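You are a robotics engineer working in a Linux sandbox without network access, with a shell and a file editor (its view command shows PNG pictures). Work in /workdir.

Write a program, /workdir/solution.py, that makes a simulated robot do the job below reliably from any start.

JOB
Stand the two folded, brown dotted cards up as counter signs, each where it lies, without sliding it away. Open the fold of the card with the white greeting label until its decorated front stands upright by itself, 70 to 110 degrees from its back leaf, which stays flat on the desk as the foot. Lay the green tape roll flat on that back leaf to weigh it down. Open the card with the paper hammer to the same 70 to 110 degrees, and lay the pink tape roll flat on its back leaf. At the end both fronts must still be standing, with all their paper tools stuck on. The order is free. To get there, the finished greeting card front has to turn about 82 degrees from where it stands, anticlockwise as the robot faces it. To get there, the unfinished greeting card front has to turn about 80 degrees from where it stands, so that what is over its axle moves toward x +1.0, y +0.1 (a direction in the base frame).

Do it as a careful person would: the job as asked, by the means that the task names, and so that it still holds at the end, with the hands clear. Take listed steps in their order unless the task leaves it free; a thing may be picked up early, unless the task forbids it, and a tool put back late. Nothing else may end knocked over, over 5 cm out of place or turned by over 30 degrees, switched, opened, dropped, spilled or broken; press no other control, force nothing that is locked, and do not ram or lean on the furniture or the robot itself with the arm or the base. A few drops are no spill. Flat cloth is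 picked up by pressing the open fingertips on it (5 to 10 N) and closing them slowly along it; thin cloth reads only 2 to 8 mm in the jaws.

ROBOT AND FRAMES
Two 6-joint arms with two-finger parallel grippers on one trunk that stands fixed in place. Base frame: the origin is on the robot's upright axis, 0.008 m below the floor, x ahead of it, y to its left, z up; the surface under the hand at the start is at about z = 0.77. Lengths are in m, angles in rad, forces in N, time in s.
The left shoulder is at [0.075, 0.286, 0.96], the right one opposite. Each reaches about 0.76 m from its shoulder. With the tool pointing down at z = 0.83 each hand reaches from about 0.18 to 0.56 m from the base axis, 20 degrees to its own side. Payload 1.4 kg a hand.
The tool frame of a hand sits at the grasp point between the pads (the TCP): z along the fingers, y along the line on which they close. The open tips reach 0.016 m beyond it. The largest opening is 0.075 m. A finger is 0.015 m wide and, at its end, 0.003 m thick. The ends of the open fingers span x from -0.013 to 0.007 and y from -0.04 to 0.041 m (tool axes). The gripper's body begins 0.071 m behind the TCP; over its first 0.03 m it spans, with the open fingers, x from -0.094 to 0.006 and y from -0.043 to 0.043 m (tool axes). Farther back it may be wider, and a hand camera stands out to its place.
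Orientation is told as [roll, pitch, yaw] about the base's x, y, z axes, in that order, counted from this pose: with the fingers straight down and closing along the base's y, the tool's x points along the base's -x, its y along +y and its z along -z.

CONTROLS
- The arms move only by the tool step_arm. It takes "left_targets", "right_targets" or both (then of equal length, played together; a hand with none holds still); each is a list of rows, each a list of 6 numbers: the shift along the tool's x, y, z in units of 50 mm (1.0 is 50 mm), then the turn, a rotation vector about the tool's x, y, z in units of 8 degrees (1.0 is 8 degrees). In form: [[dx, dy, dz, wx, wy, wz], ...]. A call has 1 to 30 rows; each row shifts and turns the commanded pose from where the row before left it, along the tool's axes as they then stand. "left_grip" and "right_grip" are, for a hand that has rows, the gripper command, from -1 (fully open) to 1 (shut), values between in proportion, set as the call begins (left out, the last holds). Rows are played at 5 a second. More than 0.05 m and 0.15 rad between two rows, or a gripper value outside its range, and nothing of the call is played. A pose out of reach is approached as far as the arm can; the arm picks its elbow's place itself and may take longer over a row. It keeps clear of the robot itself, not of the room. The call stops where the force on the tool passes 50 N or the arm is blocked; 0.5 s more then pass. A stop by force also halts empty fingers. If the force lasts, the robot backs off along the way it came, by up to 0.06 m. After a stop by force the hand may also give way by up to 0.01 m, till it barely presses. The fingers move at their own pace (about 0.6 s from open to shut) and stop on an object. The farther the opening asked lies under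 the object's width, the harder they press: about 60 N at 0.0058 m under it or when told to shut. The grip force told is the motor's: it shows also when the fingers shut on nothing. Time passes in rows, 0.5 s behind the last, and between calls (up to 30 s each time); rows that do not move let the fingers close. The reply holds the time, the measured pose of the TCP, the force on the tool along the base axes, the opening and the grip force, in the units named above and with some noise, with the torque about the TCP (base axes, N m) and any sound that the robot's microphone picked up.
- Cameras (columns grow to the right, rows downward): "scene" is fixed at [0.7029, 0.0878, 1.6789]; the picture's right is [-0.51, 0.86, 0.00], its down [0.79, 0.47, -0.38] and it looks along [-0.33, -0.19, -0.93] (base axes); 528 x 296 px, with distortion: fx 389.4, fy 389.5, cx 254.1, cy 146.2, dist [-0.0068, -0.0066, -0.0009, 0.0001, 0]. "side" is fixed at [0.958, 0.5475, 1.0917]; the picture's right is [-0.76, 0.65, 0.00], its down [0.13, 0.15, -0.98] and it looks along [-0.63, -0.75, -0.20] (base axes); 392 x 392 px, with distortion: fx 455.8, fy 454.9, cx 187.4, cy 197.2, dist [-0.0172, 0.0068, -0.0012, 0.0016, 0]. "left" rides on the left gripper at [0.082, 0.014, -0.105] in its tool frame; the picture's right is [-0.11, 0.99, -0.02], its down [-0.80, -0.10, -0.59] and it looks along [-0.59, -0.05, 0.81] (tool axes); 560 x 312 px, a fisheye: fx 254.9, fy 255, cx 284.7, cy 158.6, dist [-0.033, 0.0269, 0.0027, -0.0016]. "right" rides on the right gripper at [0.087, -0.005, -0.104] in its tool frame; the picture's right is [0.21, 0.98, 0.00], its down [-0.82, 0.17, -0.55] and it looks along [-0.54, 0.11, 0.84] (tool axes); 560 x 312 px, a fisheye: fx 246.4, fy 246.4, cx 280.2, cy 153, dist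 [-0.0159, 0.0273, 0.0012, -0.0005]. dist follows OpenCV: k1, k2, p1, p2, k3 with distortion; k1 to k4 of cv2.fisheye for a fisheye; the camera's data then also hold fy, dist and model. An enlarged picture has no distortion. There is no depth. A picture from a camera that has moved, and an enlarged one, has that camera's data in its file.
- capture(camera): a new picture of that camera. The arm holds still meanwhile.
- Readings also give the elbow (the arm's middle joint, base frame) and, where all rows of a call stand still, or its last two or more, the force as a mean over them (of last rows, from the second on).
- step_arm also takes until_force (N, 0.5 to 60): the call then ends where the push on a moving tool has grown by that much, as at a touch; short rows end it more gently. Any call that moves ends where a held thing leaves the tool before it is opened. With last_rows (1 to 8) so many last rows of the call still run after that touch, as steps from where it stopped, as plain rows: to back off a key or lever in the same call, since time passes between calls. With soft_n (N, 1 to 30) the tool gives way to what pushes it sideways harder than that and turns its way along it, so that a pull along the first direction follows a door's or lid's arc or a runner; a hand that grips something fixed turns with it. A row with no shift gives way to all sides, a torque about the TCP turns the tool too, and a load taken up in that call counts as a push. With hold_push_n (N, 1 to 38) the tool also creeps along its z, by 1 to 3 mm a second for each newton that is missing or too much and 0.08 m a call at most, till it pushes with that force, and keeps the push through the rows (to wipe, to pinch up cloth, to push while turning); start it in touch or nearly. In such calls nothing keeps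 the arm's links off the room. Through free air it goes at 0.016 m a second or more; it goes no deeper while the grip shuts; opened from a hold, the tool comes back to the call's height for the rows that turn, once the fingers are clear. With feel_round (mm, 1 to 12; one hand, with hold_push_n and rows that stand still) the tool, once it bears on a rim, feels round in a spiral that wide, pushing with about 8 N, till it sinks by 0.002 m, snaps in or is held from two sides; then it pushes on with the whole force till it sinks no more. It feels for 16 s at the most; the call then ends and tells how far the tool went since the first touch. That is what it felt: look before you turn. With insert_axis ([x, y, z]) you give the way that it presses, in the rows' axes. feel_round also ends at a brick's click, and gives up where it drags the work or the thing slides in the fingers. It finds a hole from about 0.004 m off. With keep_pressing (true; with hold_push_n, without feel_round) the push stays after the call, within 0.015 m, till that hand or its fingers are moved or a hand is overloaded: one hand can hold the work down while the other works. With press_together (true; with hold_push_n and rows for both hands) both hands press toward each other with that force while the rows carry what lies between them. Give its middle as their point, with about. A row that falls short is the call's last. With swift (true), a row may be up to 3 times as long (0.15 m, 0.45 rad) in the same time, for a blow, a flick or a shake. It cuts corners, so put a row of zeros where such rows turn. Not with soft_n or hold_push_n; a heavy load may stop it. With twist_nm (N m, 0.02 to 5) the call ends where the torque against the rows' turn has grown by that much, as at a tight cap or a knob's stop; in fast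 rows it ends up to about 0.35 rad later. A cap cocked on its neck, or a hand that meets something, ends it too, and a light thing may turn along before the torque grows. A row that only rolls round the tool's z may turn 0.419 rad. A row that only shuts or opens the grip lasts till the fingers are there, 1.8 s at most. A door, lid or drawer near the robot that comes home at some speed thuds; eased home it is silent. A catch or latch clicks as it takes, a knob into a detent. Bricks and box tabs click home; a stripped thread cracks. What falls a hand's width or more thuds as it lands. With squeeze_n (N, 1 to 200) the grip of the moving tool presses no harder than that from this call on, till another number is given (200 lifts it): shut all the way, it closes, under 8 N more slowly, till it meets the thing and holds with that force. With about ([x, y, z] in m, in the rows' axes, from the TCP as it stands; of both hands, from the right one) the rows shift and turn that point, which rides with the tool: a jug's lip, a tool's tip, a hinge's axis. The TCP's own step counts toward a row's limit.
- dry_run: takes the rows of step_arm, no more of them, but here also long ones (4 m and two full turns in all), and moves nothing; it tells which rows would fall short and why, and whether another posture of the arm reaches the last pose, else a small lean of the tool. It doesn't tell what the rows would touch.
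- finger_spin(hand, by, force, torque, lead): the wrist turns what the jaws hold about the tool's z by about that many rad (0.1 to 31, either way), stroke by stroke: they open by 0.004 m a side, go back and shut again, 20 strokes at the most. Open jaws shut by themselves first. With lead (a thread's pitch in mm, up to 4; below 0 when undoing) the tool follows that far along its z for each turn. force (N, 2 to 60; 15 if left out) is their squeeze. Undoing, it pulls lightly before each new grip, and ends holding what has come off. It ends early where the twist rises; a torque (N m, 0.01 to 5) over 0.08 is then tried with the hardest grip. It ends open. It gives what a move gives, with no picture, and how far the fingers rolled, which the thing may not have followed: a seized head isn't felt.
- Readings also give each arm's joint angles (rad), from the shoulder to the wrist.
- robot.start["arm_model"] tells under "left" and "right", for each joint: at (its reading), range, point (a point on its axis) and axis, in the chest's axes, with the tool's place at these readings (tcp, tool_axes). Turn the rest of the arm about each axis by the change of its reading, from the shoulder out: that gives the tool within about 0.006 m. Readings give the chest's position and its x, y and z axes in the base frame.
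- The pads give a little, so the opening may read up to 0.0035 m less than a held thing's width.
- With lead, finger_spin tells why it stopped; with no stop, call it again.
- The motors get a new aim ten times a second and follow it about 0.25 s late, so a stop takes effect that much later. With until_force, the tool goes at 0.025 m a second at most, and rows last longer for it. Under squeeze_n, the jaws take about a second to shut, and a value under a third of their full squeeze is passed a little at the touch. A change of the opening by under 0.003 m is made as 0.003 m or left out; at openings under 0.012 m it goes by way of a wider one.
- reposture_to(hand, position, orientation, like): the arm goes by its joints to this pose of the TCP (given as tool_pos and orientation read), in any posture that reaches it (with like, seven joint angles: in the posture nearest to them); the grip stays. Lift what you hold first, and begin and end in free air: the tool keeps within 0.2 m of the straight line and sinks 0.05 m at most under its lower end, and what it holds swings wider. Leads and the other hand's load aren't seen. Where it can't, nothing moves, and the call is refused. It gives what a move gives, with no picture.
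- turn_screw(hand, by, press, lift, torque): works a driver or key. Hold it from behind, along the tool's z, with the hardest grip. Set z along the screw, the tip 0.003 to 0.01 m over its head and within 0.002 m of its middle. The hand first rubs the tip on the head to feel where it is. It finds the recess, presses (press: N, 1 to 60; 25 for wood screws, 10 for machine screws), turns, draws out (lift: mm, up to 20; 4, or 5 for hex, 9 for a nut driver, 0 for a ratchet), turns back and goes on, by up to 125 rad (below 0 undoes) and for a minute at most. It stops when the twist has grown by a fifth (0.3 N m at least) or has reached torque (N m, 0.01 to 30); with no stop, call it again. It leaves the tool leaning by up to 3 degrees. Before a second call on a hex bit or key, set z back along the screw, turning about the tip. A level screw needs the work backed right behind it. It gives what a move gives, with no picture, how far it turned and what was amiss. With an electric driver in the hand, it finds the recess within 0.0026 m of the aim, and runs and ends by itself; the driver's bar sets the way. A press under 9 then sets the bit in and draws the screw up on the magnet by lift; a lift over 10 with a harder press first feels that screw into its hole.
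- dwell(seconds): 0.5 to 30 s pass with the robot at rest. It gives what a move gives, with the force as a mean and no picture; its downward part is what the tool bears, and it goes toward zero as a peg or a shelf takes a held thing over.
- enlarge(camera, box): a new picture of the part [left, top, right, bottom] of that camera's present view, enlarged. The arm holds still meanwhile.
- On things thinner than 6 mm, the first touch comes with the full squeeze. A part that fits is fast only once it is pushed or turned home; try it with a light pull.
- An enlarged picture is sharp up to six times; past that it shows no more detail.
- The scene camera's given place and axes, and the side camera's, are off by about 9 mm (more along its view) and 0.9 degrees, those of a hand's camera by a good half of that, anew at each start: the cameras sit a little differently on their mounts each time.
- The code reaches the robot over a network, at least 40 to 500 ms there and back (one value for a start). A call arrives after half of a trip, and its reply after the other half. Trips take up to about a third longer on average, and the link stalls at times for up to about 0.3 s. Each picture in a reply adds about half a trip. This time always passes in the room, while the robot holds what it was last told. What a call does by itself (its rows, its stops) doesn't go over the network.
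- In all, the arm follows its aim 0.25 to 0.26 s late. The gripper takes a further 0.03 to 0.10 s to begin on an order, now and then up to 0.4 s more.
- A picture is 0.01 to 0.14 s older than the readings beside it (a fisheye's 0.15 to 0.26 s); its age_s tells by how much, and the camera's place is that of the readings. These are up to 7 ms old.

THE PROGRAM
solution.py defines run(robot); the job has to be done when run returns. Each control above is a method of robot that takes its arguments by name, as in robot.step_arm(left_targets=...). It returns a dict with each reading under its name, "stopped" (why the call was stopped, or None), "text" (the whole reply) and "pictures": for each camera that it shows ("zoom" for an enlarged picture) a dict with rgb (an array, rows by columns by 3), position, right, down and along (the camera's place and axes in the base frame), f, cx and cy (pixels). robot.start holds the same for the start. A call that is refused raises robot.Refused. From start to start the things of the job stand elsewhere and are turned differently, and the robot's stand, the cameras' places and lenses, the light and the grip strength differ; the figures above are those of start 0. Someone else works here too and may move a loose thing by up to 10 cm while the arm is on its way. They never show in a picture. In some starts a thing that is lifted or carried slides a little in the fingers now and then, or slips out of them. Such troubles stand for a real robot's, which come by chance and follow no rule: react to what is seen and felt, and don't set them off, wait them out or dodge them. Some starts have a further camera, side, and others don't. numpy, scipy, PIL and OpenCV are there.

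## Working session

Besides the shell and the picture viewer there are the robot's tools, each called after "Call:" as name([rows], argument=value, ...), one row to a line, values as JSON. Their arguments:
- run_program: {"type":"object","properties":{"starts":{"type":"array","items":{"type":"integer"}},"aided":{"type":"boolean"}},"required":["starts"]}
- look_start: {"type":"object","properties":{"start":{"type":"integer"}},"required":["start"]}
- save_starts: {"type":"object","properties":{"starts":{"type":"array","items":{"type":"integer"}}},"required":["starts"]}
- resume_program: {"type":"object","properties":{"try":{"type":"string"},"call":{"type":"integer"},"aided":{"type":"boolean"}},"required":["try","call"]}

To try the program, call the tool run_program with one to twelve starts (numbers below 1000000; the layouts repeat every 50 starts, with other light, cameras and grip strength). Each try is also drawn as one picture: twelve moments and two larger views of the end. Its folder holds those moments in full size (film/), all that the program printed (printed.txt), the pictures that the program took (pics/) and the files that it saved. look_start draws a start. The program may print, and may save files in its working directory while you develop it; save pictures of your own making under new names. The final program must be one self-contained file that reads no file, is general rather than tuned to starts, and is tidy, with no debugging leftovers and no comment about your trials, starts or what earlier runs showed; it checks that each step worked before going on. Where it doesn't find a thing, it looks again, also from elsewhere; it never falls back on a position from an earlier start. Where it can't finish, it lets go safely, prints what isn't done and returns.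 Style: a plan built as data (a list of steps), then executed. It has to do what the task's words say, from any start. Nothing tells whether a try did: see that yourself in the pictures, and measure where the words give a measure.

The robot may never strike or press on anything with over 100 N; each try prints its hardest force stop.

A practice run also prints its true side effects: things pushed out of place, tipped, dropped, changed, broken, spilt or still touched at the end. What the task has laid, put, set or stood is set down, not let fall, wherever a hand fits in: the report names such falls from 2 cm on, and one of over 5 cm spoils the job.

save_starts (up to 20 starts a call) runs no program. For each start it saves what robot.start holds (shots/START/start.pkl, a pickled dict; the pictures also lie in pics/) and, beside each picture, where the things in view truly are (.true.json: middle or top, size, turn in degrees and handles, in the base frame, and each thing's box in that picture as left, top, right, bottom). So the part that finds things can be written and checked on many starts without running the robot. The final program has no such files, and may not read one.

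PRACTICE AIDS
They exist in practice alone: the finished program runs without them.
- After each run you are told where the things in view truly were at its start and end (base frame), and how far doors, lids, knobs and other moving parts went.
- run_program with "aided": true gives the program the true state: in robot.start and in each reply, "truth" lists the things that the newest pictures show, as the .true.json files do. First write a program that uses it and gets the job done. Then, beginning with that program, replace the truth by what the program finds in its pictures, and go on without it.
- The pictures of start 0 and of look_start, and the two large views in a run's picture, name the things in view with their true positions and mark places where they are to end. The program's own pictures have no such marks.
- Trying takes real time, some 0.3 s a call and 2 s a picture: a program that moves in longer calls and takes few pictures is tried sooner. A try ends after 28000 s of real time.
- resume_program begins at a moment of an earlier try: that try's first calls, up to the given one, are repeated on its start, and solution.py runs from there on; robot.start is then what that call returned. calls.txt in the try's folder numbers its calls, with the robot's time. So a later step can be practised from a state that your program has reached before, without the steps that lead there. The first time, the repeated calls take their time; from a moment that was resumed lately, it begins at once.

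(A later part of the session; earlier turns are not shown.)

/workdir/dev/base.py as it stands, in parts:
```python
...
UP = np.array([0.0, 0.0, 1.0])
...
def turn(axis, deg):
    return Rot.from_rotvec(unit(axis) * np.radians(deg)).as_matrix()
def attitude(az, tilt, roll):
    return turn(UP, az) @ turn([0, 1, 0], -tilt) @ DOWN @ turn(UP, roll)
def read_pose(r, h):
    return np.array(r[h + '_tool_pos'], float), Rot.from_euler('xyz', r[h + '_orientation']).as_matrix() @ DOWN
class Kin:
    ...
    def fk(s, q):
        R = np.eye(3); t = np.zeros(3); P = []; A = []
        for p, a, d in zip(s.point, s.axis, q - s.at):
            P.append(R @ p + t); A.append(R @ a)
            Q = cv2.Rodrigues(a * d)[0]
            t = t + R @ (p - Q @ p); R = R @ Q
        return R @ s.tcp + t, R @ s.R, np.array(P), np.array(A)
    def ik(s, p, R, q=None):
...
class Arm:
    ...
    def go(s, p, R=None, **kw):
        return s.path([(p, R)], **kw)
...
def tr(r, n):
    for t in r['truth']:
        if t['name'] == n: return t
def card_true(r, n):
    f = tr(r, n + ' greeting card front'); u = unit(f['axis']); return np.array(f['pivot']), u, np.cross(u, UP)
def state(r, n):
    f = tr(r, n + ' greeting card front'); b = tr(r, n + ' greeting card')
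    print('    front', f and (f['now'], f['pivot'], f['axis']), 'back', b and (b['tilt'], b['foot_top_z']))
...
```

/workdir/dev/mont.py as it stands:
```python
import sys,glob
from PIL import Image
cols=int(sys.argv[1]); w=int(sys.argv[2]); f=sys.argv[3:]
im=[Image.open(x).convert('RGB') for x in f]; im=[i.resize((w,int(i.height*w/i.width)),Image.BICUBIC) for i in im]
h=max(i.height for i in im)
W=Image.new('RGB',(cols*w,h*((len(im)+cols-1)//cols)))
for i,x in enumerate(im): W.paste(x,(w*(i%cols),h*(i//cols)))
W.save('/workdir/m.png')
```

```bash
cd /workdir; cat > dev/rec.py <<'E'


# ---- development recorder
import pickle as _pk
_inner = run
class _Rec:
    def __init__(s, robot):
        s._r = robot; s.start = robot.start; s.Refused = robot.Refused; s.log = [('start', {}, robot.start)]
    def __getattr__(s, name):
        f = getattr(s._r, name)
        def g(**kw):
            r = f(**kw); s.log.append((name, kw, r)); return r
        return g
def run(robot):
    rec = _Rec(robot)
    try:
        _inner(rec)
    finally:
        with open('log.pkl', 'wb') as f: _pk.dump(rec.log, f)
E
cat > dev/e3.py <<'E'
def run(robot):
    A = Arm(robot, 'right'); L = Arm(robot, 'left')
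    L.go([0.25, 0.45, 0.98], attitude(30, 0, 0))
    r0 = robot.start
    cards = {nm: card_true(r0, nm) for nm in ('finished', 'unfinished')}
    def pic(z=False):
        r = robot.capture(camera='right')
        if z: robot.enlarge(camera='right', box=[60, 10, 380, 190])
        return r
    for nm, (piv, u, n) in cards.items():
        c = piv - n * 0.05; az = np.degrees(np.arctan2(c[1] + 0.3, c[0] - 0.06)); f = turn(UP, az)[:, 0]
        for tilt, d, h, roll in ((30, 0.12, 0.2, 0), (45, 0.1, 0.14, 0), (45, 0.25, 0.18, 45)):
            A.go(c - f * d + UP * h, attitude(az, tilt, roll), still=1); pic()
    for nm, d, roll in (('finished', -35, 90), ('unfinished', 0, -90)):
        piv, u, n = cards[nm]
        az = np.degrees(np.arctan2(n[1], n[0]))
        if nm == 'finished': piv = piv + u * 0.03
        R = attitude(az + d, 65, roll); tip = np.array([0, -0.039 * np.sign(roll), 0.016])
        def P(d, h): return piv - n * d + UP * h - R @ tip
        A.go(P(0.15, 0.13), attitude(az + d, 60, 0), still=1); pic()
        A.go(P(0.15, 0.10), R, still=1); pic()
        A.go(P(0.15, 0.04), still=1); pic(True)
        A.go(P(0.15, 0.012), step=0.01)
        A.go(P(0.122, 0.005), step=0.005, still=1); pic(True)
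        e = read_pose(A.last, 'right')[0][2] - A.p[2]
        A.go(P(0.088, 0.007 - e), step=0.005, still=1); state(pic(), nm)
        o = []
        for a in range(10, 101, 10):
            A.go(P(0.088 * np.cos(np.radians(a)), 0.088 * np.sin(np.radians(a))), step=0.008)
            f = tr(A.last, nm + ' greeting card front'); b = tr(A.last, nm + ' greeting card'); o.append((f and f['now'], b and b['tilt']))
        print(o); pic()
        A.go(P(0.12, 0.13), step=0.02, still=1); state(pic(), nm)
        A.go(P(0.15, 0.15), attitude(az + d, 45, 0), still=1); pic()
    robot.capture(camera='scene')
E
cat dev/base.py dev/e3.py dev/rec.py > solution.py
```

```text
(no output)
```

Call:
run_program(starts=[0,3,7], aided=true)

```text
start 0: the program ran to its end; ended at 95 s after 70 calls; force stops 0; side effects: none; picture: runs/004_start0/film.png
truly, at the start (base frame, m): finished greeting card front middle [0.563, 0.021, 0.777], turned to 7.8 degrees (shut 0.0, open 120.0); green paper tape roll middle [0.332, 0.153, 0.777], turned -111.0 degrees; finished greeting card middle [0.562, 0.021, 0.77], turned -9.0 degrees; unfinished greeting card front middle [0.603, -0.182, 0.78], turned to 10.0 degrees (shut 0.0, open 120.0); pink paper tape roll middle [0.304, -0.215, 0.777], turned 176.0 degrees; unfinished greeting card middle [0.603, -0.182, 0.77], turned -87.0 degrees; paper spirit level middle [0.508, -0.164, 0.77], turned -85.0 degrees; long-nosed paper pliers middle [0.51, 0.028, 0.779], turned -9.0 degrees; red paper screwdriver middle [0.593, -0.181, 0.783], turned -87.0 degrees; grey paper spanner middle [0.58, -0.138, 0.784], turned -87.0 degrees; blue paper pliers middle [0.591, -0.231, 0.783], turned -87.0 degrees; paper clamp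 middle [0.552, 0.008, 0.781], turned -9.0 degrees; glued greeting label middle [0.559, 0.037, 0.776], turned 8.0 degrees; paper hammer middle [0.601, -0.137, 0.78], turned -87.0 degrees; white tag scrap middle [0.445, 0.341, 0.77], turned -120.0 degrees; happy birthday stamp block middle [0.464, -0.522, 0.784], turned -114.0 degrees
truly, at the end (base frame, m): finished greeting card front middle [0.577, 0.072, 0.811], turned to 50.6 degrees (shut 0.0, open 120.0); green paper tape roll middle [0.332, 0.153, 0.777], turned -111.0 degrees; finished greeting card middle [0.568, 0.055, 0.77], turned -29.0 degrees; unfinished greeting card front middle [0.651, -0.179, 0.822], turned to 84.3 degrees (shut 0.0, open 120.0); pink paper tape roll middle [0.304, -0.215, 0.777], turned 176.0 degrees; unfinished greeting card middle [0.604, -0.182, 0.77], turned -86.0 degrees; red paper screwdriver middle [0.651, -0.178, 0.833], turned -86.0 degrees; paper spirit level middle [0.508, -0.164, 0.77], turned -85.0 degrees; grey paper spanner middle [0.648, -0.134, 0.843], turned -86.0 degrees; blue paper pliers middle [0.654, -0.227, 0.838], turned -86.0 degrees; paper hammer middle [0.65, -0.132, 0.824], turned -86.0 degrees; teal paper pliers middle [0.658, -0.328, 0.773], turned -95.0 degrees; yellow paper screwdriver middle [0.712, -0.141, 0.77], turned -95.0 degrees; bone folder middle [0.614, -0.376, 0.772], turned -142.0 degrees; red paper pliers middle [0.619, 0.04, 0.822], turned -29.0 degrees; paper clamp middle [0.566, 0.068, 0.823], turned -29.0 degrees
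truly, parts that move: finished greeting card front turns from 0 (shut) to 120 (open) degrees: 7.8 at the start, 7.8 to 59.7 on the way, 50.6 at the end; unfinished greeting card front turns from 0 (shut) to 120 (open) degrees: 10 at the start, 10 to 85.8 on the way, 84.3 at the end; tag hole punch lever turns from 0 (shut) to 18 (open) degrees: -0 at the start, -0 to -0 on the way, -0 at the end; circle punch lever turns from 0 (shut) to 18 (open) degrees: -0 at the start, -0 to -0 on the way, -0 at the end
    front (15.7, [0.571, 0.073, 0.77], [-0.99, 0.16, 0.0]) back (0, [0.769, 0.77])
[(15.7, 0), (17.4, 0), (24.7, 0), (31.5, 0), (39.6, 0), (45.7, 0), (54.1, 0), (59.7, 0), (59.7, 0), (59.7, 0)]
    front (50.6, [0.593, 0.101, 0.77], [-0.88, 0.48, 0.0]) back (0, [0.769, 0.77])
    front (10.2, [0.655, -0.179, 0.77], [-0.06, 1.0, 0.0]) back (0, [0.77, 0.77])
[(10.2, 0), (17.5, 0), (25.8, 0), (35.9, 0), (46.6, 0), (57.7, 0), (71.0, 0), (79.8, 0), (85.7, 3), (85.8, 12)]
    front (84.3, [0.656, -0.178, 0.77], [-0.06, 1.0, 0.0]) back (0, [0.77, 0.77])

start 3: the program ran to its end; ended at 85 s after 70 calls; force stops 0; side effects: card was pushed out of place; picture: runs/004_start3/film.png
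truly, at the start (base frame, m): finished greeting card front middle [0.501, 0.123, 0.768], turned to 7.8 degrees (shut 0.0, open 120.0); green paper tape roll middle [0.266, -0.007, 0.768], turned 120.0 degrees; finished greeting card middle [0.501, 0.123, 0.761], turned -1.0 degrees; unfinished greeting card front middle [0.571, -0.072, 0.771], turned to 10.0 degrees (shut 0.0, open 120.0); pink paper tape roll middle [0.347, 0.024, 0.768], turned 82.0 degrees; unfinished greeting card middle [0.57, -0.072, 0.761], turned -78.0 degrees; white tag scrap middle [0.35, 0.44, 0.761], turned -53.0 degrees; circle punch lever middle [0.419, 0.549, 0.805], turned to -0.0 degrees (shut 0.0, open 18.0); paper spirit level middle [0.474, -0.068, 0.761], turned -77.0 degrees; circle punch middle [0.42, 0.549, 0.778], turned -87.0 degrees; tag hole punch lever middle [0.414, 0.638, 0.805], turned to -0.0 degrees (shut 0.0, open 18.0); tag hole punch middle [0.415, 0.639, 0.778], turned -87.0 degrees; grey paper spanner middle [0.542, -0.032, 0.775], turned -78.0 degrees; red paper screwdriver middle [0.561, -0.073, 0.774], turned -78.0 degrees; long-nosed paper pliers middle [0.448, 0.122, 0.77], turned -1.0 degrees; blue paper pliers middle [0.566, -0.122, 0.774], turned -78.0 degrees
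truly, at the end (base frame, m): finished greeting card front middle [0.51, 0.168, 0.799], turned to 45.5 degrees (shut 0.0, open 120.0); green paper tape roll middle [0.266, -0.007, 0.768], turned 120.0 degrees; finished greeting card middle [0.505, 0.153, 0.761], turned -18.0 degrees; unfinished greeting card front middle [0.659, -0.048, 0.811], turned to 69.8 degrees (shut 0.0, open 120.0); pink paper tape roll middle [0.347, 0.024, 0.768], turned 82.0 degrees; unfinished greeting card middle [0.636, -0.075, 0.761], turned -40.0 degrees; paper spirit level middle [0.474, -0.068, 0.761], turned -77.0 degrees; grey paper spanner middle [0.62, -0.024, 0.831], turned -40.0 degrees; red paper screwdriver middle [0.656, -0.049, 0.821], turned -40.0 degrees; paper hammer middle [0.623, -0.02, 0.812], turned -40.0 degrees; white tag scrap middle [0.35, 0.44, 0.761], turned -53.0 degrees; blue paper pliers middle [0.693, -0.082, 0.826], turned -40.0 degrees; circle punch lever middle [0.419, 0.549, 0.805], turned to -0.0 degrees (shut 0.0, open 18.0); teal paper pliers middle [0.646, -0.208, 0.764], turned -87.0 degrees; yellow paper screwdriver middle [0.673, -0.016, 0.761], turned -87.0 degrees; paper clamp middle [0.499, 0.161, 0.81], turned -18.0 degrees
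truly, parts that move: finished greeting card front turns from 0 (shut) to 120 (open) degrees: 7.8 at the start, 7.8 to 45.5 on the way, 45.5 at the end; unfinished greeting card front turns from 0 (shut) to 120 (open) degrees: 10 at the start, 10 to 69.8 on the way, 69.8 at the end; circle punch lever turns from 0 (shut) to 18 (open) degrees: -0 at the start, -0 to -0 on the way, -0 at the end; tag hole punch lever turns from 0 (shut) to 18 (open) degrees: -0 at the start, -0 to -0 on the way, -0 at the end
    front (23.1, [0.501, 0.175, 0.761], [-1.0, 0.01, 0.0]) back (0, [0.76, 0.761])
[(23.1, 0), (23.1, 0), (23.2, 0), (30.4, 0), (35.8, 0), (40.5, 0), (45.3, 0), (45.5, 0), (45.5, 0), (45.5, 0)]
    front (45.5, [0.521, 0.203, 0.761], [-0.95, 0.31, 0.0]) back (0, [0.76, 0.761])
    front (10.0, [0.622, -0.061, 0.761], [-0.2, 0.98, 0.0]) back (0, [0.761, 0.761])
[(10.0, 0), (15.9, 0), (25.0, 0), (34.3, 0), (43.4, 0), (54.6, 0), (66.8, 2), (67.0, 12), (68.4, 0), (69.8, 0)]
    front (69.8, [0.67, -0.034, 0.761], [-0.77, 0.64, 0.0]) back (0, [0.761, 0.761])

start 7: the program ran to its end; ended at 79 s after 70 calls; force stops 0; side effects: none; picture: runs/004_start7/film.png
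truly, at the start (base frame, m): finished greeting card front middle [0.543, 0.14, 0.76], turned to 7.8 degrees (shut 0.0, open 120.0); green paper tape roll middle [0.324, 0.176, 0.759], turned 35.0 degrees; finished greeting card middle [0.543, 0.14, 0.752], turned -2.0 degrees; unfinished greeting card front middle [0.608, -0.056, 0.762], turned to 10.0 degrees (shut 0.0, open 120.0); pink paper tape roll middle [0.349, 0.079, 0.759], turned 157.0 degrees; unfinished greeting card middle [0.607, -0.057, 0.752], turned -80.0 degrees; long-nosed paper pliers middle [0.49, 0.14, 0.761], turned -2.0 degrees; glued greeting label middle [0.538, 0.156, 0.758], turned 15.0 degrees; paper spirit level middle [0.511, -0.05, 0.752], turned -78.0 degrees; paper clamp middle [0.535, 0.126, 0.763], turned -2.0 degrees; glued yellow paper screwdriver middle [0.579, 0.151, 0.759], turned -2.0 degrees; red paper pliers middle [0.594, 0.125, 0.763], turned -2.0 degrees; red paper screwdriver middle [0.598, -0.057, 0.765], turned -80.0 degrees; grey paper spanner middle [0.58, -0.016, 0.766], turned -80.0 degrees; white tag scrap middle [0.429, 0.465, 0.752], turned -139.0 degrees; blue paper pliers middle [0.602, -0.106, 0.766], turned -80.0 degrees
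truly, at the end (base frame, m): finished greeting card front middle [0.549, 0.202, 0.804], turned to 95.7 degrees (shut 0.0, open 120.0); green paper tape roll middle [0.324, 0.176, 0.759], turned 35.0 degrees; finished greeting card middle [0.544, 0.144, 0.752], turned -5.0 degrees; unfinished greeting card front middle [0.667, -0.046, 0.804], turned to 96.4 degrees (shut 0.0, open 120.0); pink paper tape roll middle [0.349, 0.079, 0.759], turned 157.0 degrees; unfinished greeting card middle [0.609, -0.056, 0.752], turned -80.0 degrees; paper spirit level middle [0.511, -0.05, 0.752], turned -78.0 degrees; red paper screwdriver middle [0.669, -0.045, 0.815], turned -80.0 degrees; grey paper spanner middle [0.663, -0.001, 0.825], turned -80.0 degrees; blue paper pliers middle [0.678, -0.093, 0.82], turned -80.0 degrees; paper hammer middle [0.66, 0.0, 0.806], turned -80.0 degrees; teal paper pliers middle [0.68, -0.195, 0.755], turned -88.0 degrees; yellow paper screwdriver middle [0.711, -0.003, 0.752], turned -88.0 degrees; bone folder middle [0.643, -0.248, 0.754], turned -135.0 degrees; white tag scrap middle [0.429, 0.465, 0.752], turned -139.0 degrees; yellow paper wrench middle [0.696, -0.204, 0.756], turned -88.0 degrees
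truly, parts that move: finished greeting card front turns from 0 (shut) to 120 (open) degrees: 7.8 at the start, 7.8 to 95.7 on the way, 95.7 at the end; unfinished greeting card front turns from 0 (shut) to 120 (open) degrees: 10 at the start, 10 to 96.4 on the way, 96.4 at the end; circle punch lever turns from 0 (shut) to 18 (open) degrees: -0 at the start, -0 to -0 on the way, -0 at the end; tag hole punch lever turns from 0 (shut) to 18 (open) degrees: -0 at the start, -0 to -0 on the way, -0 at the end
    front (9.1, [0.547, 0.194, 0.752], [-1.0, 0.06, 0.0]) back (0, [0.752, 0.752])
[(9.1, 0), (16.0, 0), (23.3, 0), (32.6, 0), (40.8, 0), (52.0, 0), (66.0, 0), (77.6, 0), (86.5, 0), (95.7, 0)]
    front (95.7, [0.548, 0.196, 0.752], [-1.0, 0.08, 0.0]) back (0, [0.752, 0.752])
    front (10.0, [0.659, -0.047, 0.752], [-0.18, 0.98, 0.0]) back (0, [0.752, 0.752])
[(10.0, 0), (14.8, 0), (22.4, 0), (31.1, 0), (40.8, 0), (53.1, 0), (68.5, 0), (77.9, 0), (86.7, 0), (96.4, 0)]
    front (96.4, [0.661, -0.047, 0.752], [-0.18, 0.98, 0.0]) back (0, [0.752, 0.752])
```

```bash
cd /workdir; cat > dev/a1.py <<'E'
import sys; sys.path[:0]=['dev','.']
from base import *
def series(path,h='right'):
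    log=pickle.load(open(path+'/log.pkl','rb')); st=log[0][2]; K=Kin(st,h); p,R=read_pose(st,h); q=K.at.copy(); out=[]
    for name,kw,r in log:
        if name=='step_arm' and h+'_targets' in kw:
            qs=[q]
            for row in kw[h+'_targets']:
                p=p+R@np.array(row[:3])*0.05; R=R@Rot.from_rotvec(np.radians(np.array(row[3:])*8)).as_matrix()
                q,e=K.ik(p,R,q); qs.append(q)
            qr=np.array(r[h+'_joint angles'])[[0,1,3,4,5,6]]; pr,Rr=read_pose(r,h); q2,_=K.ik(pr,Rr,qr)
            out.append((np.array(qs),qr,q2,(K.fk(qr)[0]-pr)*1000,pr))
    return out
if __name__=='__main__':
  W=np.full((3*330,1500,3),255,np.uint8)
  for k,path in enumerate(sys.argv[1:]):
    o=series(path); print('fk err',np.abs([x[3] for x in o]).max(0))
    for j in range(6):
        x0=j*250+125;y0=k*330+165
        cv2.line(W,(x0-120,y0),(x0+120,y0),(0,0,0));cv2.line(W,(x0,y0-160),(x0,y0+160),(0,0,0))
        for d in(-1,-.5,.5,1): cv2.line(W,(x0-120,int(y0-d*120)),(x0+120,int(y0-d*120)),(200,200,200))
        for a,b in zip(o,o[1:]):
            dq=np.degrees(np.diff(b[0][:,j])); dq=dq[np.abs(np.diff(b[0],axis=0)).sum(1)>1e-4]
            if len(dq)==0: continue
            e=np.degrees(b[0][-1,j]-b[2][j])
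            cv2.circle(W,(int(x0+np.clip(dq[-1]*40,-118,118)),int(y0-e*120)),3,(0,0,200),-1)
  cv2.imwrite('m.png',W)
E
python3 dev/a1.py runs/004_start{0,3,7}; python3 -c "import matplotlib"
```

```text
fk err [0.9055 0.6498 1.2671]
fk err [0.5658 0.7822 1.1559]
fk err [0.6181 0.6716 0.9074]Traceback (most recent call last):
  File "<string>", line 1, in <module>
    import matplotlib
ModuleNotFoundError: No module named 'matplotlib'
```

View /workdir/m.png

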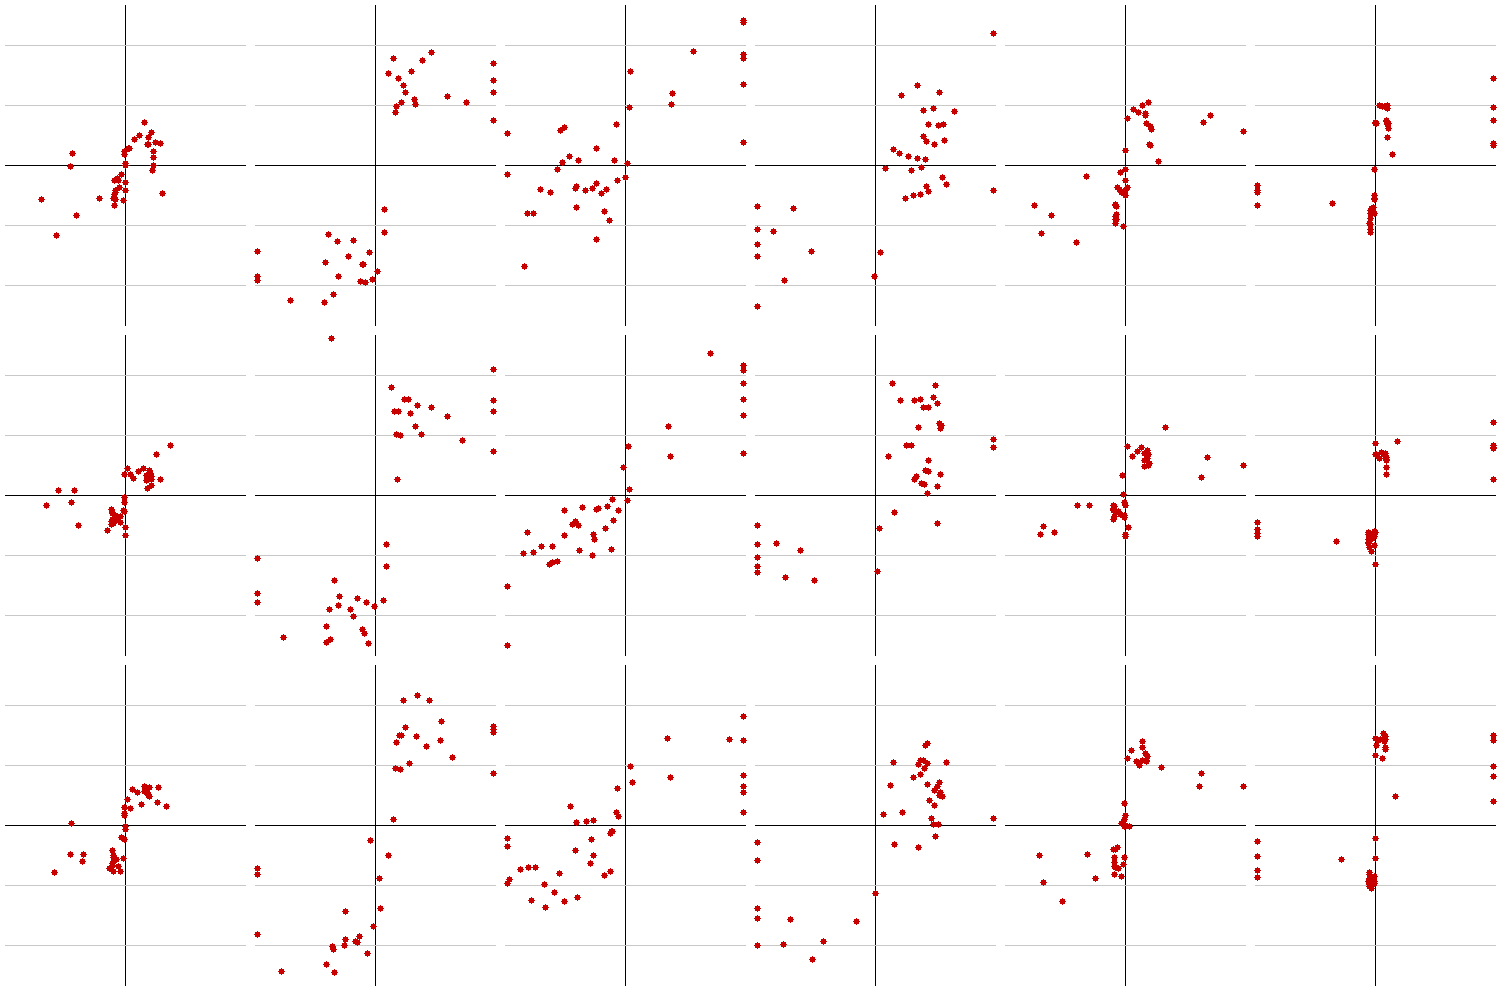

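```bash
cd /workdir/runs/004_start3; F=($(ls pics/*.png | grep -v 000_)); echo ${F[@]} | sed 's/pics\///g;s/.png//g'; cat ${F[9]%.png}.json; echo; cat ${F[8]%.png}.json; python3 ../../dev/mont.py 3 520 ${F[0]} ${F[1]} ${F[3]} ${F[7]} ${F[10]} ${F[11]} ${F[12]} ${F[14]} ${F[20]} ${F[21]} ${F[24]} ${F[25]}
```

```text
003_right 006_right 008_right 011_right 013_right 015_right 018_right 020_right 023_right 024_zoom 027_right 028_zoom 031_right 044_right 046_right 049_right 051_right 054_right 056_right 057_zoom 061_right 062_zoom 064_right 077_right 080_right 082_right 083_scene
{"position": [0.3477, -0.0026, 0.8831], "right": [0.1849, 0.4206, 0.8883], "down": [0.2619, -0.8921, 0.368], "along": [0.9472, 0.1647, -0.2752], "f": 292.3, "cx": 436.9, "cy": 400.0, "age_s": 0.193}
{"position": [0.3477, -0.0026, 0.8831], "right": [0.1849, 0.4206, 0.8883], "down": [0.2619, -0.8922, 0.368], "along": [0.9472, 0.1647, -0.2752], "f": 257.4, "cx": 289.9, "cy": 160.9, "fy": 257.5, "dist": [-0.0262, 0.0266, 0.0042, -0.002], "model": "fisheye", "age_s": 0.211}
```

View /workdir/m.png

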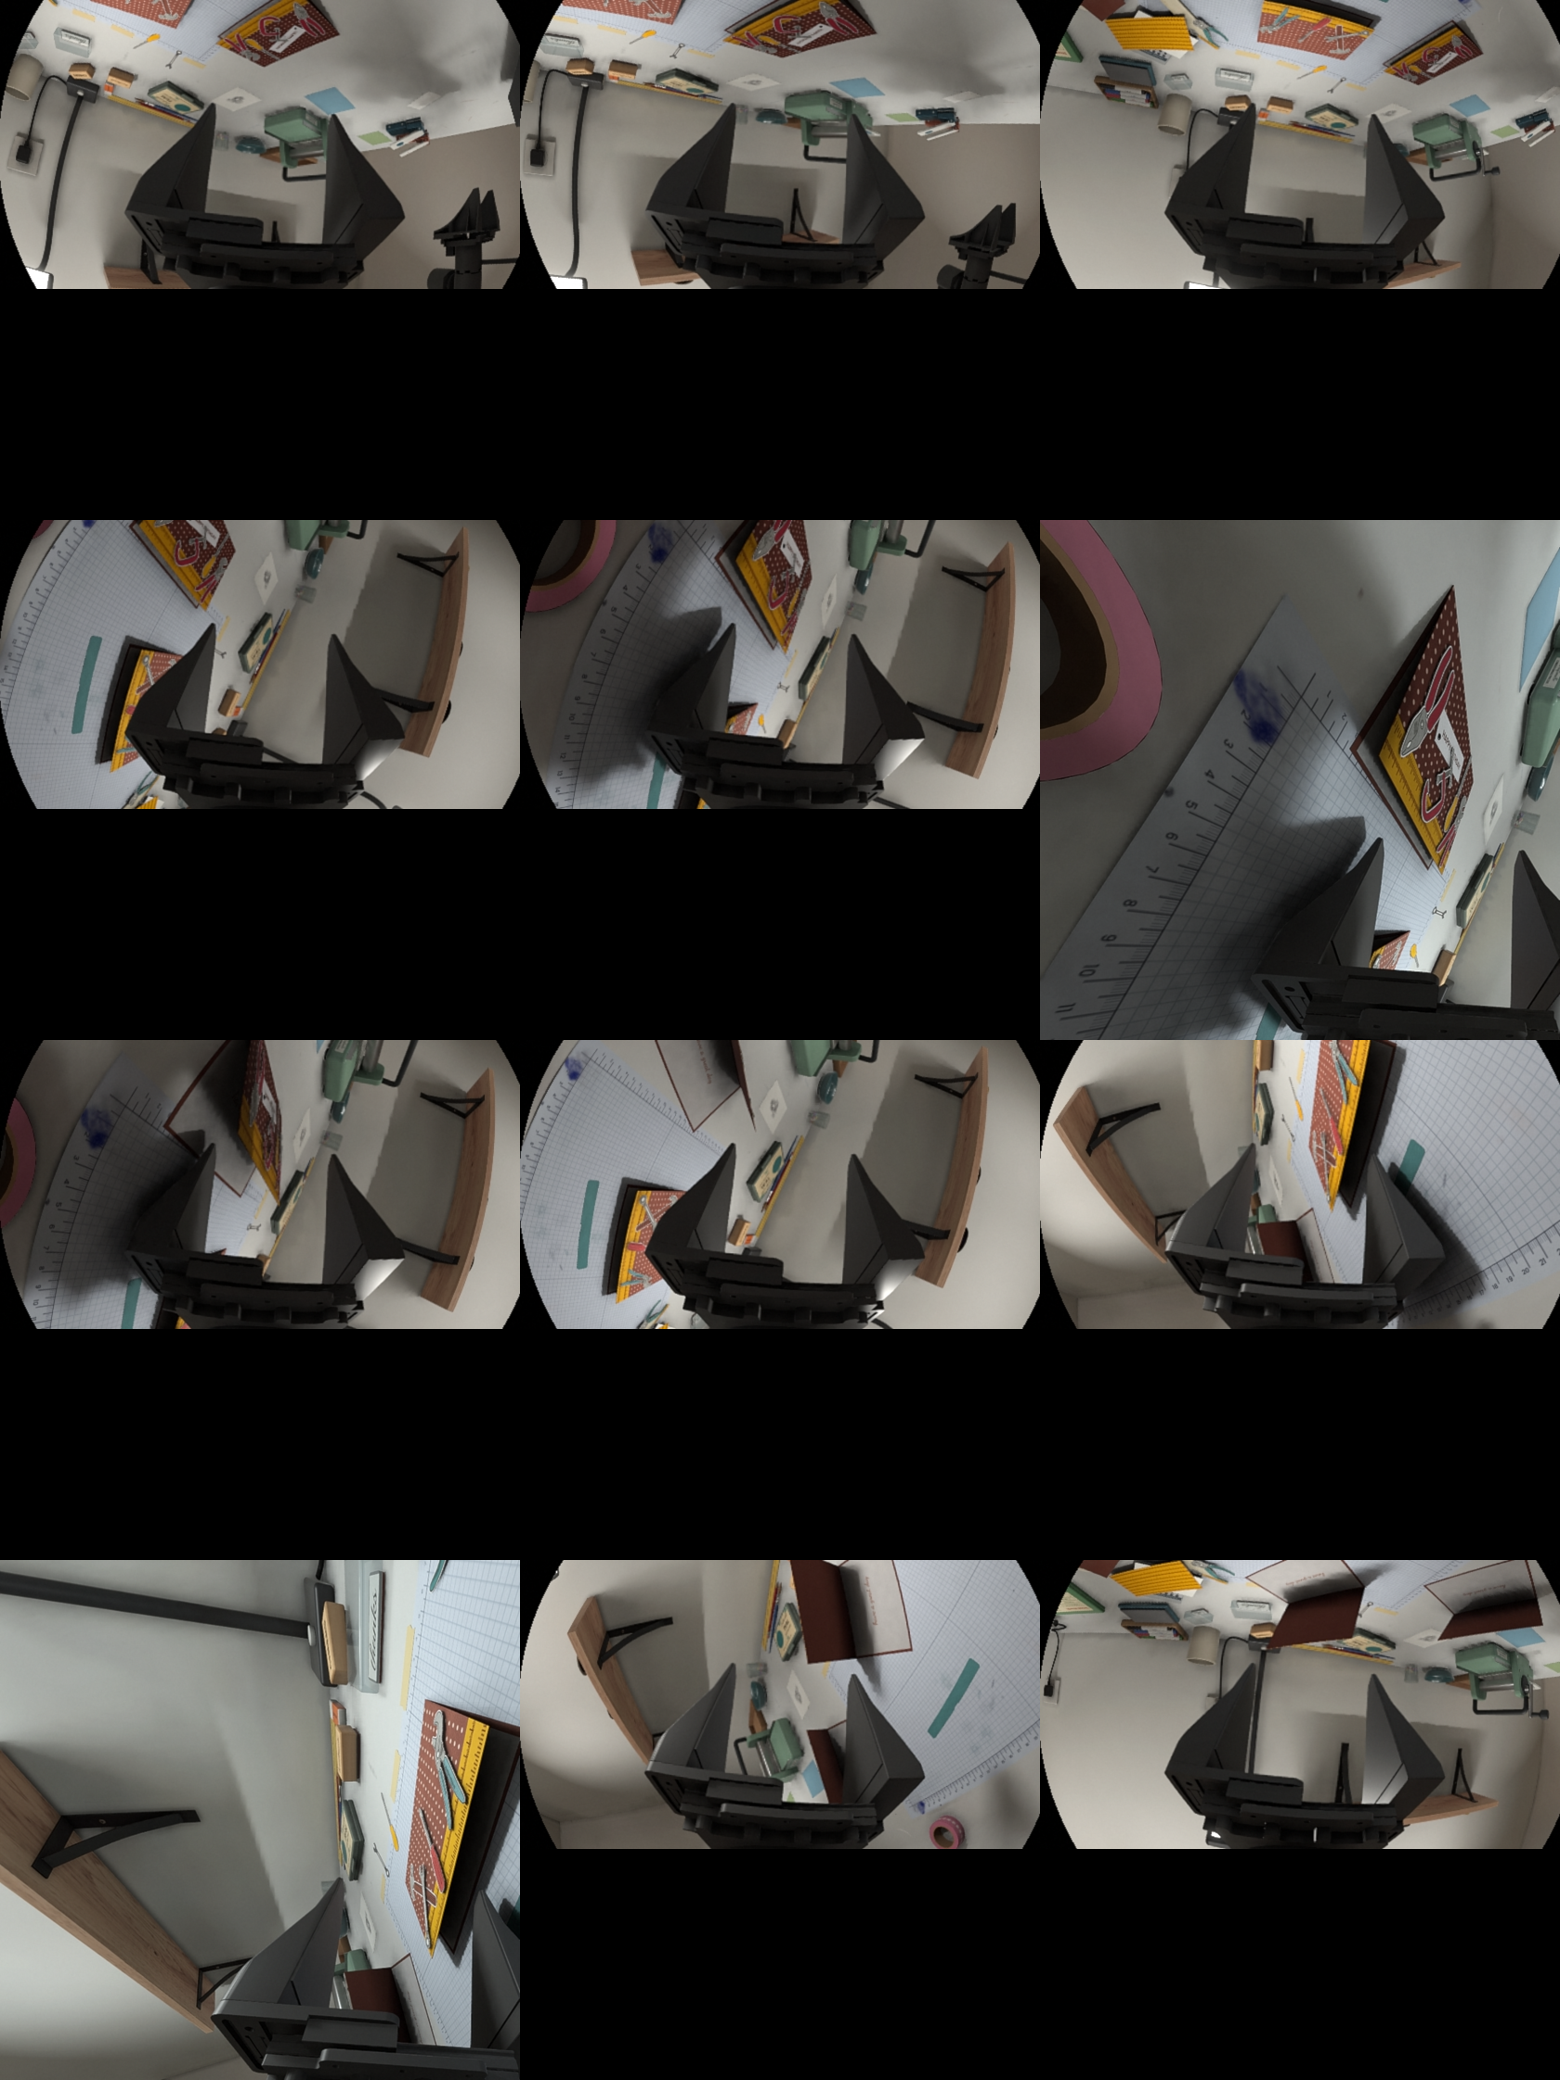

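```bash
cd /workdir; cat > dev/e4.py <<'E'
def run(robot):
    A = Arm(robot, 'right'); L = Arm(robot, 'left'); K = Kin(robot.start, 'right')
    L.go([0.19, 0.5, 0.98], attitude(55, 0, 0))
    r0 = robot.start
    cards = [card_true(r0, nm) for nm in ('finished', 'unfinished')]
    mids = [piv - n * 0.05 for piv, u, n in cards]; mids.append((mids[0] + mids[1]) / 2)
    rng = np.random.default_rng(1); q = K.at.copy(); k = 0
    while k < 30:
        c = mids[k % 3]; az = np.degrees(np.arctan2(c[1] + 0.3, c[0] - 0.06)) + rng.uniform(-50, 50)
        R = attitude(az, rng.uniform(5, 62), rng.choice([0, 0, 90, -90, 45, -45]))
        look = R @ [-np.sin(0.42), 0, np.cos(0.42)]
        if look[2] > -0.45: continue
        p = c - look * rng.uniform(0.2, 0.33) - R @ [0.083, -0.007, -0.103]
        q1, e = K.ik(p, R, q)
        if e > 1e-3 or np.min(np.minimum(q1 - K.lo, K.hi - q1)) < 0.1: continue
        ps = [K.fk(q + (q1 - q) * t)[:2] for t in np.linspace(0.2, 1, 5)]
        pts = np.array([[0, .04, .016], [0, -.04, .016], [.1, 0, -.11], [-.094, .06, -.06], [-.094, -.06, -.06]])
        if min((a + pts @ b.T)[:, 2].min() for a, b in ps) < 0.82 or min((a + pts @ b.T)[:, 0].min() for a, b in ps) < 0.2: continue
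        A.path(ps, step=0.045, ang=0.14, still=2); q = q1; k += 1
        robot.capture(camera='right')
        if k % 5 == 0:
            for d in (0.01, -0.01):
                A.path([(p + UP * d * 2.5, R), (p, R)], still=2); robot.capture(camera='right')
    A.go([0.36, -0.1, 0.95], attitude(20, 0, 0), still=1); robot.capture(camera='right')
    robot.enlarge(camera='right', box=[170, 60, 370, 210])
E
cat dev/base.py dev/e4.py dev/rec.py > solution.py
```

```text
(no output)
```

Call:
run_program(starts=[0,1,3,7], aided=true)

```text
start 0: the program ran to its end; ended at 145 s after 88 calls; force stops 0; side effects: none; picture: runs/005_start0/film.png
truly, at the start (base frame, m): finished greeting card front middle [0.563, 0.021, 0.777], turned to 7.8 degrees (shut 0.0, open 120.0); green paper tape roll middle [0.332, 0.153, 0.777], turned -111.0 degrees; finished greeting card middle [0.562, 0.021, 0.77], turned -9.0 degrees; unfinished greeting card front middle [0.603, -0.182, 0.78], turned to 10.0 degrees (shut 0.0, open 120.0); pink paper tape roll middle [0.304, -0.215, 0.777], turned 176.0 degrees; unfinished greeting card middle [0.603, -0.182, 0.77], turned -87.0 degrees; paper spirit level middle [0.508, -0.164, 0.77], turned -85.0 degrees; long-nosed paper pliers middle [0.51, 0.028, 0.779], turned -9.0 degrees; red paper screwdriver middle [0.593, -0.181, 0.783], turned -87.0 degrees; grey paper spanner middle [0.58, -0.138, 0.784], turned -87.0 degrees; blue paper pliers middle [0.591, -0.231, 0.783], turned -87.0 degrees; paper clamp middle [0.552, 0.008, 0.781], turned -9.0 degrees; glued greeting label middle [0.559, 0.037, 0.776], turned 8.0 degrees; paper hammer middle [0.601, -0.137, 0.78], turned -87.0 degrees; white tag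 scrap middle [0.445, 0.341, 0.77], turned -120.0 degrees; happy birthday stamp block middle [0.464, -0.522, 0.784], turned -114.0 degrees
truly, at the end (base frame, m): finished greeting card front middle [0.563, 0.021, 0.777], turned to 7.8 degrees (shut 0.0, open 120.0); green paper tape roll middle [0.332, 0.153, 0.777], turned -111.0 degrees; finished greeting card middle [0.562, 0.021, 0.77], turned -9.0 degrees; unfinished greeting card front middle [0.603, -0.182, 0.78], turned to 10.0 degrees (shut 0.0, open 120.0); pink paper tape roll middle [0.304, -0.215, 0.777], turned 176.0 degrees; unfinished greeting card middle [0.603, -0.182, 0.77], turned -87.0 degrees; paper spirit level middle [0.508, -0.164, 0.77], turned -85.0 degrees; long-nosed paper pliers middle [0.51, 0.028, 0.779], turned -9.0 degrees; grey paper spanner middle [0.58, -0.138, 0.784], turned -87.0 degrees; paper clamp middle [0.552, 0.008, 0.781], turned -9.0 degrees; red paper screwdriver middle [0.593, -0.181, 0.783], turned -87.0 degrees; paper hammer middle [0.601, -0.137, 0.78], turned -87.0 degrees; glued greeting label middle [0.559, 0.037, 0.776], turned 8.0 degrees; blue paper pliers middle [0.591, -0.231, 0.783], turned -87.0 degrees; glued yellow paper screwdriver middle [0.6, 0.028, 0.777], turned -9.0 degrees; red paper pliers middle [0.612, 0.0, 0.78], turned -9.0 degrees
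truly, parts that move: finished greeting card front turns from 0 (shut) to 120 (open) degrees: 7.8 at the start, 7.8 to 7.8 on the way, 7.8 at the end; unfinished greeting card front turns from 0 (shut) to 120 (open) degrees: 10 at the start, 10 to 10 on the way, 10 at the end; tag hole punch lever turns from 0 (shut) to 18 (open) degrees: -0 at the start, -0 to -0 on the way, -0 at the end

start 1: the program ran to its end; ended at 149 s after 88 calls; force stops 0; side effects: none; picture: runs/005_start1/film.png
truly, at the start (base frame, m): finished greeting card front middle [0.682, -0.009, 0.763], turned to 7.8 degrees (shut 0.0, open 120.0); green paper tape roll middle [0.475, 0.205, 0.763], turned -129.0 degrees; finished greeting card middle [0.681, -0.009, 0.756], turned -43.0 degrees; unfinished greeting card front middle [0.603, -0.201, 0.765], turned to 10.0 degrees (shut 0.0, open 120.0); pink paper tape roll middle [0.314, 0.066, 0.763], turned -128.0 degrees; unfinished greeting card middle [0.603, -0.2, 0.756], turned -120.0 degrees; paper spirit level middle [0.534, -0.133, 0.756], turned -119.0 degrees; happy birthday stamp block middle [0.304, -0.393, 0.769], turned -141.0 degrees; happy birthday cling stamp middle [0.304, -0.393, 0.758], turned -141.0 degrees; blue paper pliers middle [0.566, -0.234, 0.769], turned -120.0 degrees; red paper screwdriver middle [0.595, -0.194, 0.768], turned -120.0 degrees; bone folder middle [0.505, -0.369, 0.758], turned -176.0 degrees; small dotted offcut middle [0.422, -0.414, 0.755], turned -96.0 degrees; narrow white card scrap middle [0.225, -0.393, 0.755], turned -126.0 degrees; grey paper spanner middle [0.608, -0.151, 0.77], turned -120.0 degrees; teal paper pliers middle [0.568, -0.352, 0.759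], turned -129.0 degrees
truly, at the end (base frame, m): finished greeting card front middle [0.682, -0.009, 0.763], turned to 7.8 degrees (shut 0.0, open 120.0); green paper tape roll middle [0.475, 0.205, 0.763], turned -129.0 degrees; finished greeting card middle [0.681, -0.009, 0.756], turned -43.0 degrees; unfinished greeting card front middle [0.603, -0.201, 0.765], turned to 10.0 degrees (shut 0.0, open 120.0); pink paper tape roll middle [0.314, 0.066, 0.763], turned -128.0 degrees; unfinished greeting card middle [0.603, -0.2, 0.756], turned -120.0 degrees; paper spirit level middle [0.534, -0.133, 0.756], turned -119.0 degrees; red paper screwdriver middle [0.595, -0.194, 0.768], turned -120.0 degrees; blue paper pliers middle [0.566, -0.234, 0.769], turned -120.0 degrees; grey paper spanner middle [0.608, -0.151, 0.77], turned -120.0 degrees; paper hammer middle [0.626, -0.162, 0.766], turned -120.0 degrees; happy birthday stamp block middle [0.304, -0.393, 0.769], turned -141.0 degrees; happy birthday cling stamp middle [0.304, -0.393, 0.758], turned -141.0 degrees; bone folder middle [0.505, -0.369, 0.758], turned -176.0 degrees; long-nosed paper pliers middle [0.641, 0.026, 0.764], turned -43.0 degrees; paper clamp middle [0.666, -0.014, 0.766], turned -43.0 degrees
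truly, parts that move: finished greeting card front turns from 0 (shut) to 120 (open) degrees: 7.8 at the start, 7.8 to 7.8 on the way, 7.8 at the end; unfinished greeting card front turns from 0 (shut) to 120 (open) degrees: 10 at the start, 10 to 10 on the way, 10 at the end

start 3: the program ran to its end; ended at 133 s after 88 calls; force stops 0; side effects: none; picture: runs/005_start3/film.png
truly, at the start (base frame, m): finished greeting card front middle [0.501, 0.123, 0.768], turned to 7.8 degrees (shut 0.0, open 120.0); green paper tape roll middle [0.266, -0.007, 0.768], turned 120.0 degrees; finished greeting card middle [0.501, 0.123, 0.761], turned -1.0 degrees; unfinished greeting card front middle [0.571, -0.072, 0.771], turned to 10.0 degrees (shut 0.0, open 120.0); pink paper tape roll middle [0.347, 0.024, 0.768], turned 82.0 degrees; unfinished greeting card middle [0.57, -0.072, 0.761], turned -78.0 degrees; white tag scrap middle [0.35, 0.44, 0.761], turned -53.0 degrees; circle punch lever middle [0.419, 0.549, 0.805], turned to -0.0 degrees (shut 0.0, open 18.0); paper spirit level middle [0.474, -0.068, 0.761], turned -77.0 degrees; circle punch middle [0.42, 0.549, 0.778], turned -87.0 degrees; tag hole punch lever middle [0.414, 0.638, 0.805], turned to -0.0 degrees (shut 0.0, open 18.0); tag hole punch middle [0.415, 0.639, 0.778], turned -87.0 degrees; grey paper spanner middle [0.542, -0.032, 0.775], turned -78.0 degrees; red paper screwdriver middle [0.561, -0.073, 0.774], turned -78.0 degrees; long-nosed paper pliers middle [0.448, 0.122, 0.77], turned -1.0 degrees; blue paper pliers middle [0.566, -0.122, 0.774], turned -78.0 degrees
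truly, at the end (base frame, m): finished greeting card front middle [0.501, 0.123, 0.768], turned to 7.8 degrees (shut 0.0, open 120.0); green paper tape roll middle [0.266, -0.007, 0.768], turned 120.0 degrees; finished greeting card middle [0.501, 0.123, 0.761], turned -1.0 degrees; unfinished greeting card front middle [0.571, -0.072, 0.771], turned to 10.0 degrees (shut 0.0, open 120.0); pink paper tape roll middle [0.347, 0.024, 0.768], turned 82.0 degrees; unfinished greeting card middle [0.57, -0.072, 0.761], turned -78.0 degrees; paper spirit level middle [0.474, -0.068, 0.761], turned -77.0 degrees; red paper screwdriver middle [0.561, -0.073, 0.774], turned -78.0 degrees; grey paper spanner middle [0.542, -0.032, 0.775], turned -78.0 degrees; blue paper pliers middle [0.566, -0.122, 0.774], turned -78.0 degrees; white tag scrap middle [0.35, 0.44, 0.761], turned -53.0 degrees; paper hammer middle [0.562, -0.028, 0.771], turned -78.0 degrees; circle punch lever middle [0.419, 0.549, 0.805], turned to -0.0 degrees (shut 0.0, open 18.0); long-nosed paper pliers middle [0.448, 0.122, 0.77], turned -1.0 degrees; paper clamp middle [0.493, 0.109, 0.772], turned -1.0 degrees; tag hole punch lever middle [0.414, 0.638, 0.805], turned to -0.0 degrees (shut 0.0, open 18.0)
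truly, parts that move: finished greeting card front turns from 0 (shut) to 120 (open) degrees: 7.8 at the start, 7.8 to 7.8 on the way, 7.8 at the end; unfinished greeting card front turns from 0 (shut) to 120 (open) degrees: 10 at the start, 10 to 10 on the way, 10 at the end; circle punch lever turns from 0 (shut) to 18 (open) degrees: -0 at the start, -0 to -0 on the way, -0 at the end; tag hole punch lever turns from 0 (shut) to 18 (open) degrees: -0 at the start, -0 to -0 on the way, -0 at the end

start 7: the program ran to its end; ended at 129 s after 88 calls; force stops 0; side effects: none; picture: runs/005_start7/film.png
truly, at the start (base frame, m): finished greeting card front middle [0.543, 0.14, 0.76], turned to 7.8 degrees (shut 0.0, open 120.0); green paper tape roll middle [0.324, 0.176, 0.759], turned 35.0 degrees; finished greeting card middle [0.543, 0.14, 0.752], turned -2.0 degrees; unfinished greeting card front middle [0.608, -0.056, 0.762], turned to 10.0 degrees (shut 0.0, open 120.0); pink paper tape roll middle [0.349, 0.079, 0.759], turned 157.0 degrees; unfinished greeting card middle [0.607, -0.057, 0.752], turned -80.0 degrees; long-nosed paper pliers middle [0.49, 0.14, 0.761], turned -2.0 degrees; glued greeting label middle [0.538, 0.156, 0.758], turned 15.0 degrees; paper spirit level middle [0.511, -0.05, 0.752], turned -78.0 degrees; paper clamp middle [0.535, 0.126, 0.763], turned -2.0 degrees; glued yellow paper screwdriver middle [0.579, 0.151, 0.759], turned -2.0 degrees; red paper pliers middle [0.594, 0.125, 0.763], turned -2.0 degrees; red paper screwdriver middle [0.598, -0.057, 0.765], turned -80.0 degrees; grey paper spanner middle [0.58, -0.016, 0.766], turned -80.0 degrees; white tag scrap middle [0.429, 0.465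, 0.752], turned -139.0 degrees; blue paper pliers middle [0.602, -0.106, 0.766], turned -80.0 degrees
truly, at the end (base frame, m): finished greeting card front middle [0.543, 0.14, 0.76], turned to 7.8 degrees (shut 0.0, open 120.0); green paper tape roll middle [0.324, 0.176, 0.759], turned 35.0 degrees; finished greeting card middle [0.543, 0.14, 0.752], turned -2.0 degrees; unfinished greeting card front middle [0.608, -0.056, 0.762], turned to 10.0 degrees (shut 0.0, open 120.0); pink paper tape roll middle [0.349, 0.079, 0.759], turned 157.0 degrees; unfinished greeting card middle [0.607, -0.057, 0.752], turned -80.0 degrees; paper spirit level middle [0.511, -0.05, 0.752], turned -78.0 degrees; red paper screwdriver middle [0.598, -0.057, 0.765], turned -80.0 degrees; grey paper spanner middle [0.58, -0.016, 0.766], turned -80.0 degrees; blue paper pliers middle [0.602, -0.106, 0.766], turned -80.0 degrees; paper hammer middle [0.6, -0.012, 0.762], turned -80.0 degrees; white tag scrap middle [0.429, 0.465, 0.752], turned -139.0 degrees; long-nosed paper pliers middle [0.49, 0.14, 0.761], turned -2.0 degrees; paper clamp middle [0.535, 0.126, 0.763], turned -2.0 degrees; glued greeting label middle [0.538, 0.156, 0.758], turned 15.0 degrees; tag hole punch lever middle [0.47, 0.658, 0.796], turned to -0.0 degrees (shut 0.0, open 18.0)
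truly, parts that move: finished greeting card front turns from 0 (shut) to 120 (open) degrees: 7.8 at the start, 7.8 to 7.8 on the way, 7.8 at the end; unfinished greeting card front turns from 0 (shut) to 120 (open) degrees: 10 at the start, 10 to 10 on the way, 10 at the end; tag hole punch lever turns from 0 (shut) to 18 (open) degrees: -0 at the start, -0 to -0 on the way, -0 at the end; circle punch lever turns from 0 (shut) to 18 (open) degrees: -0 at the start, -0 to -0 on the way, -0 at the end
```

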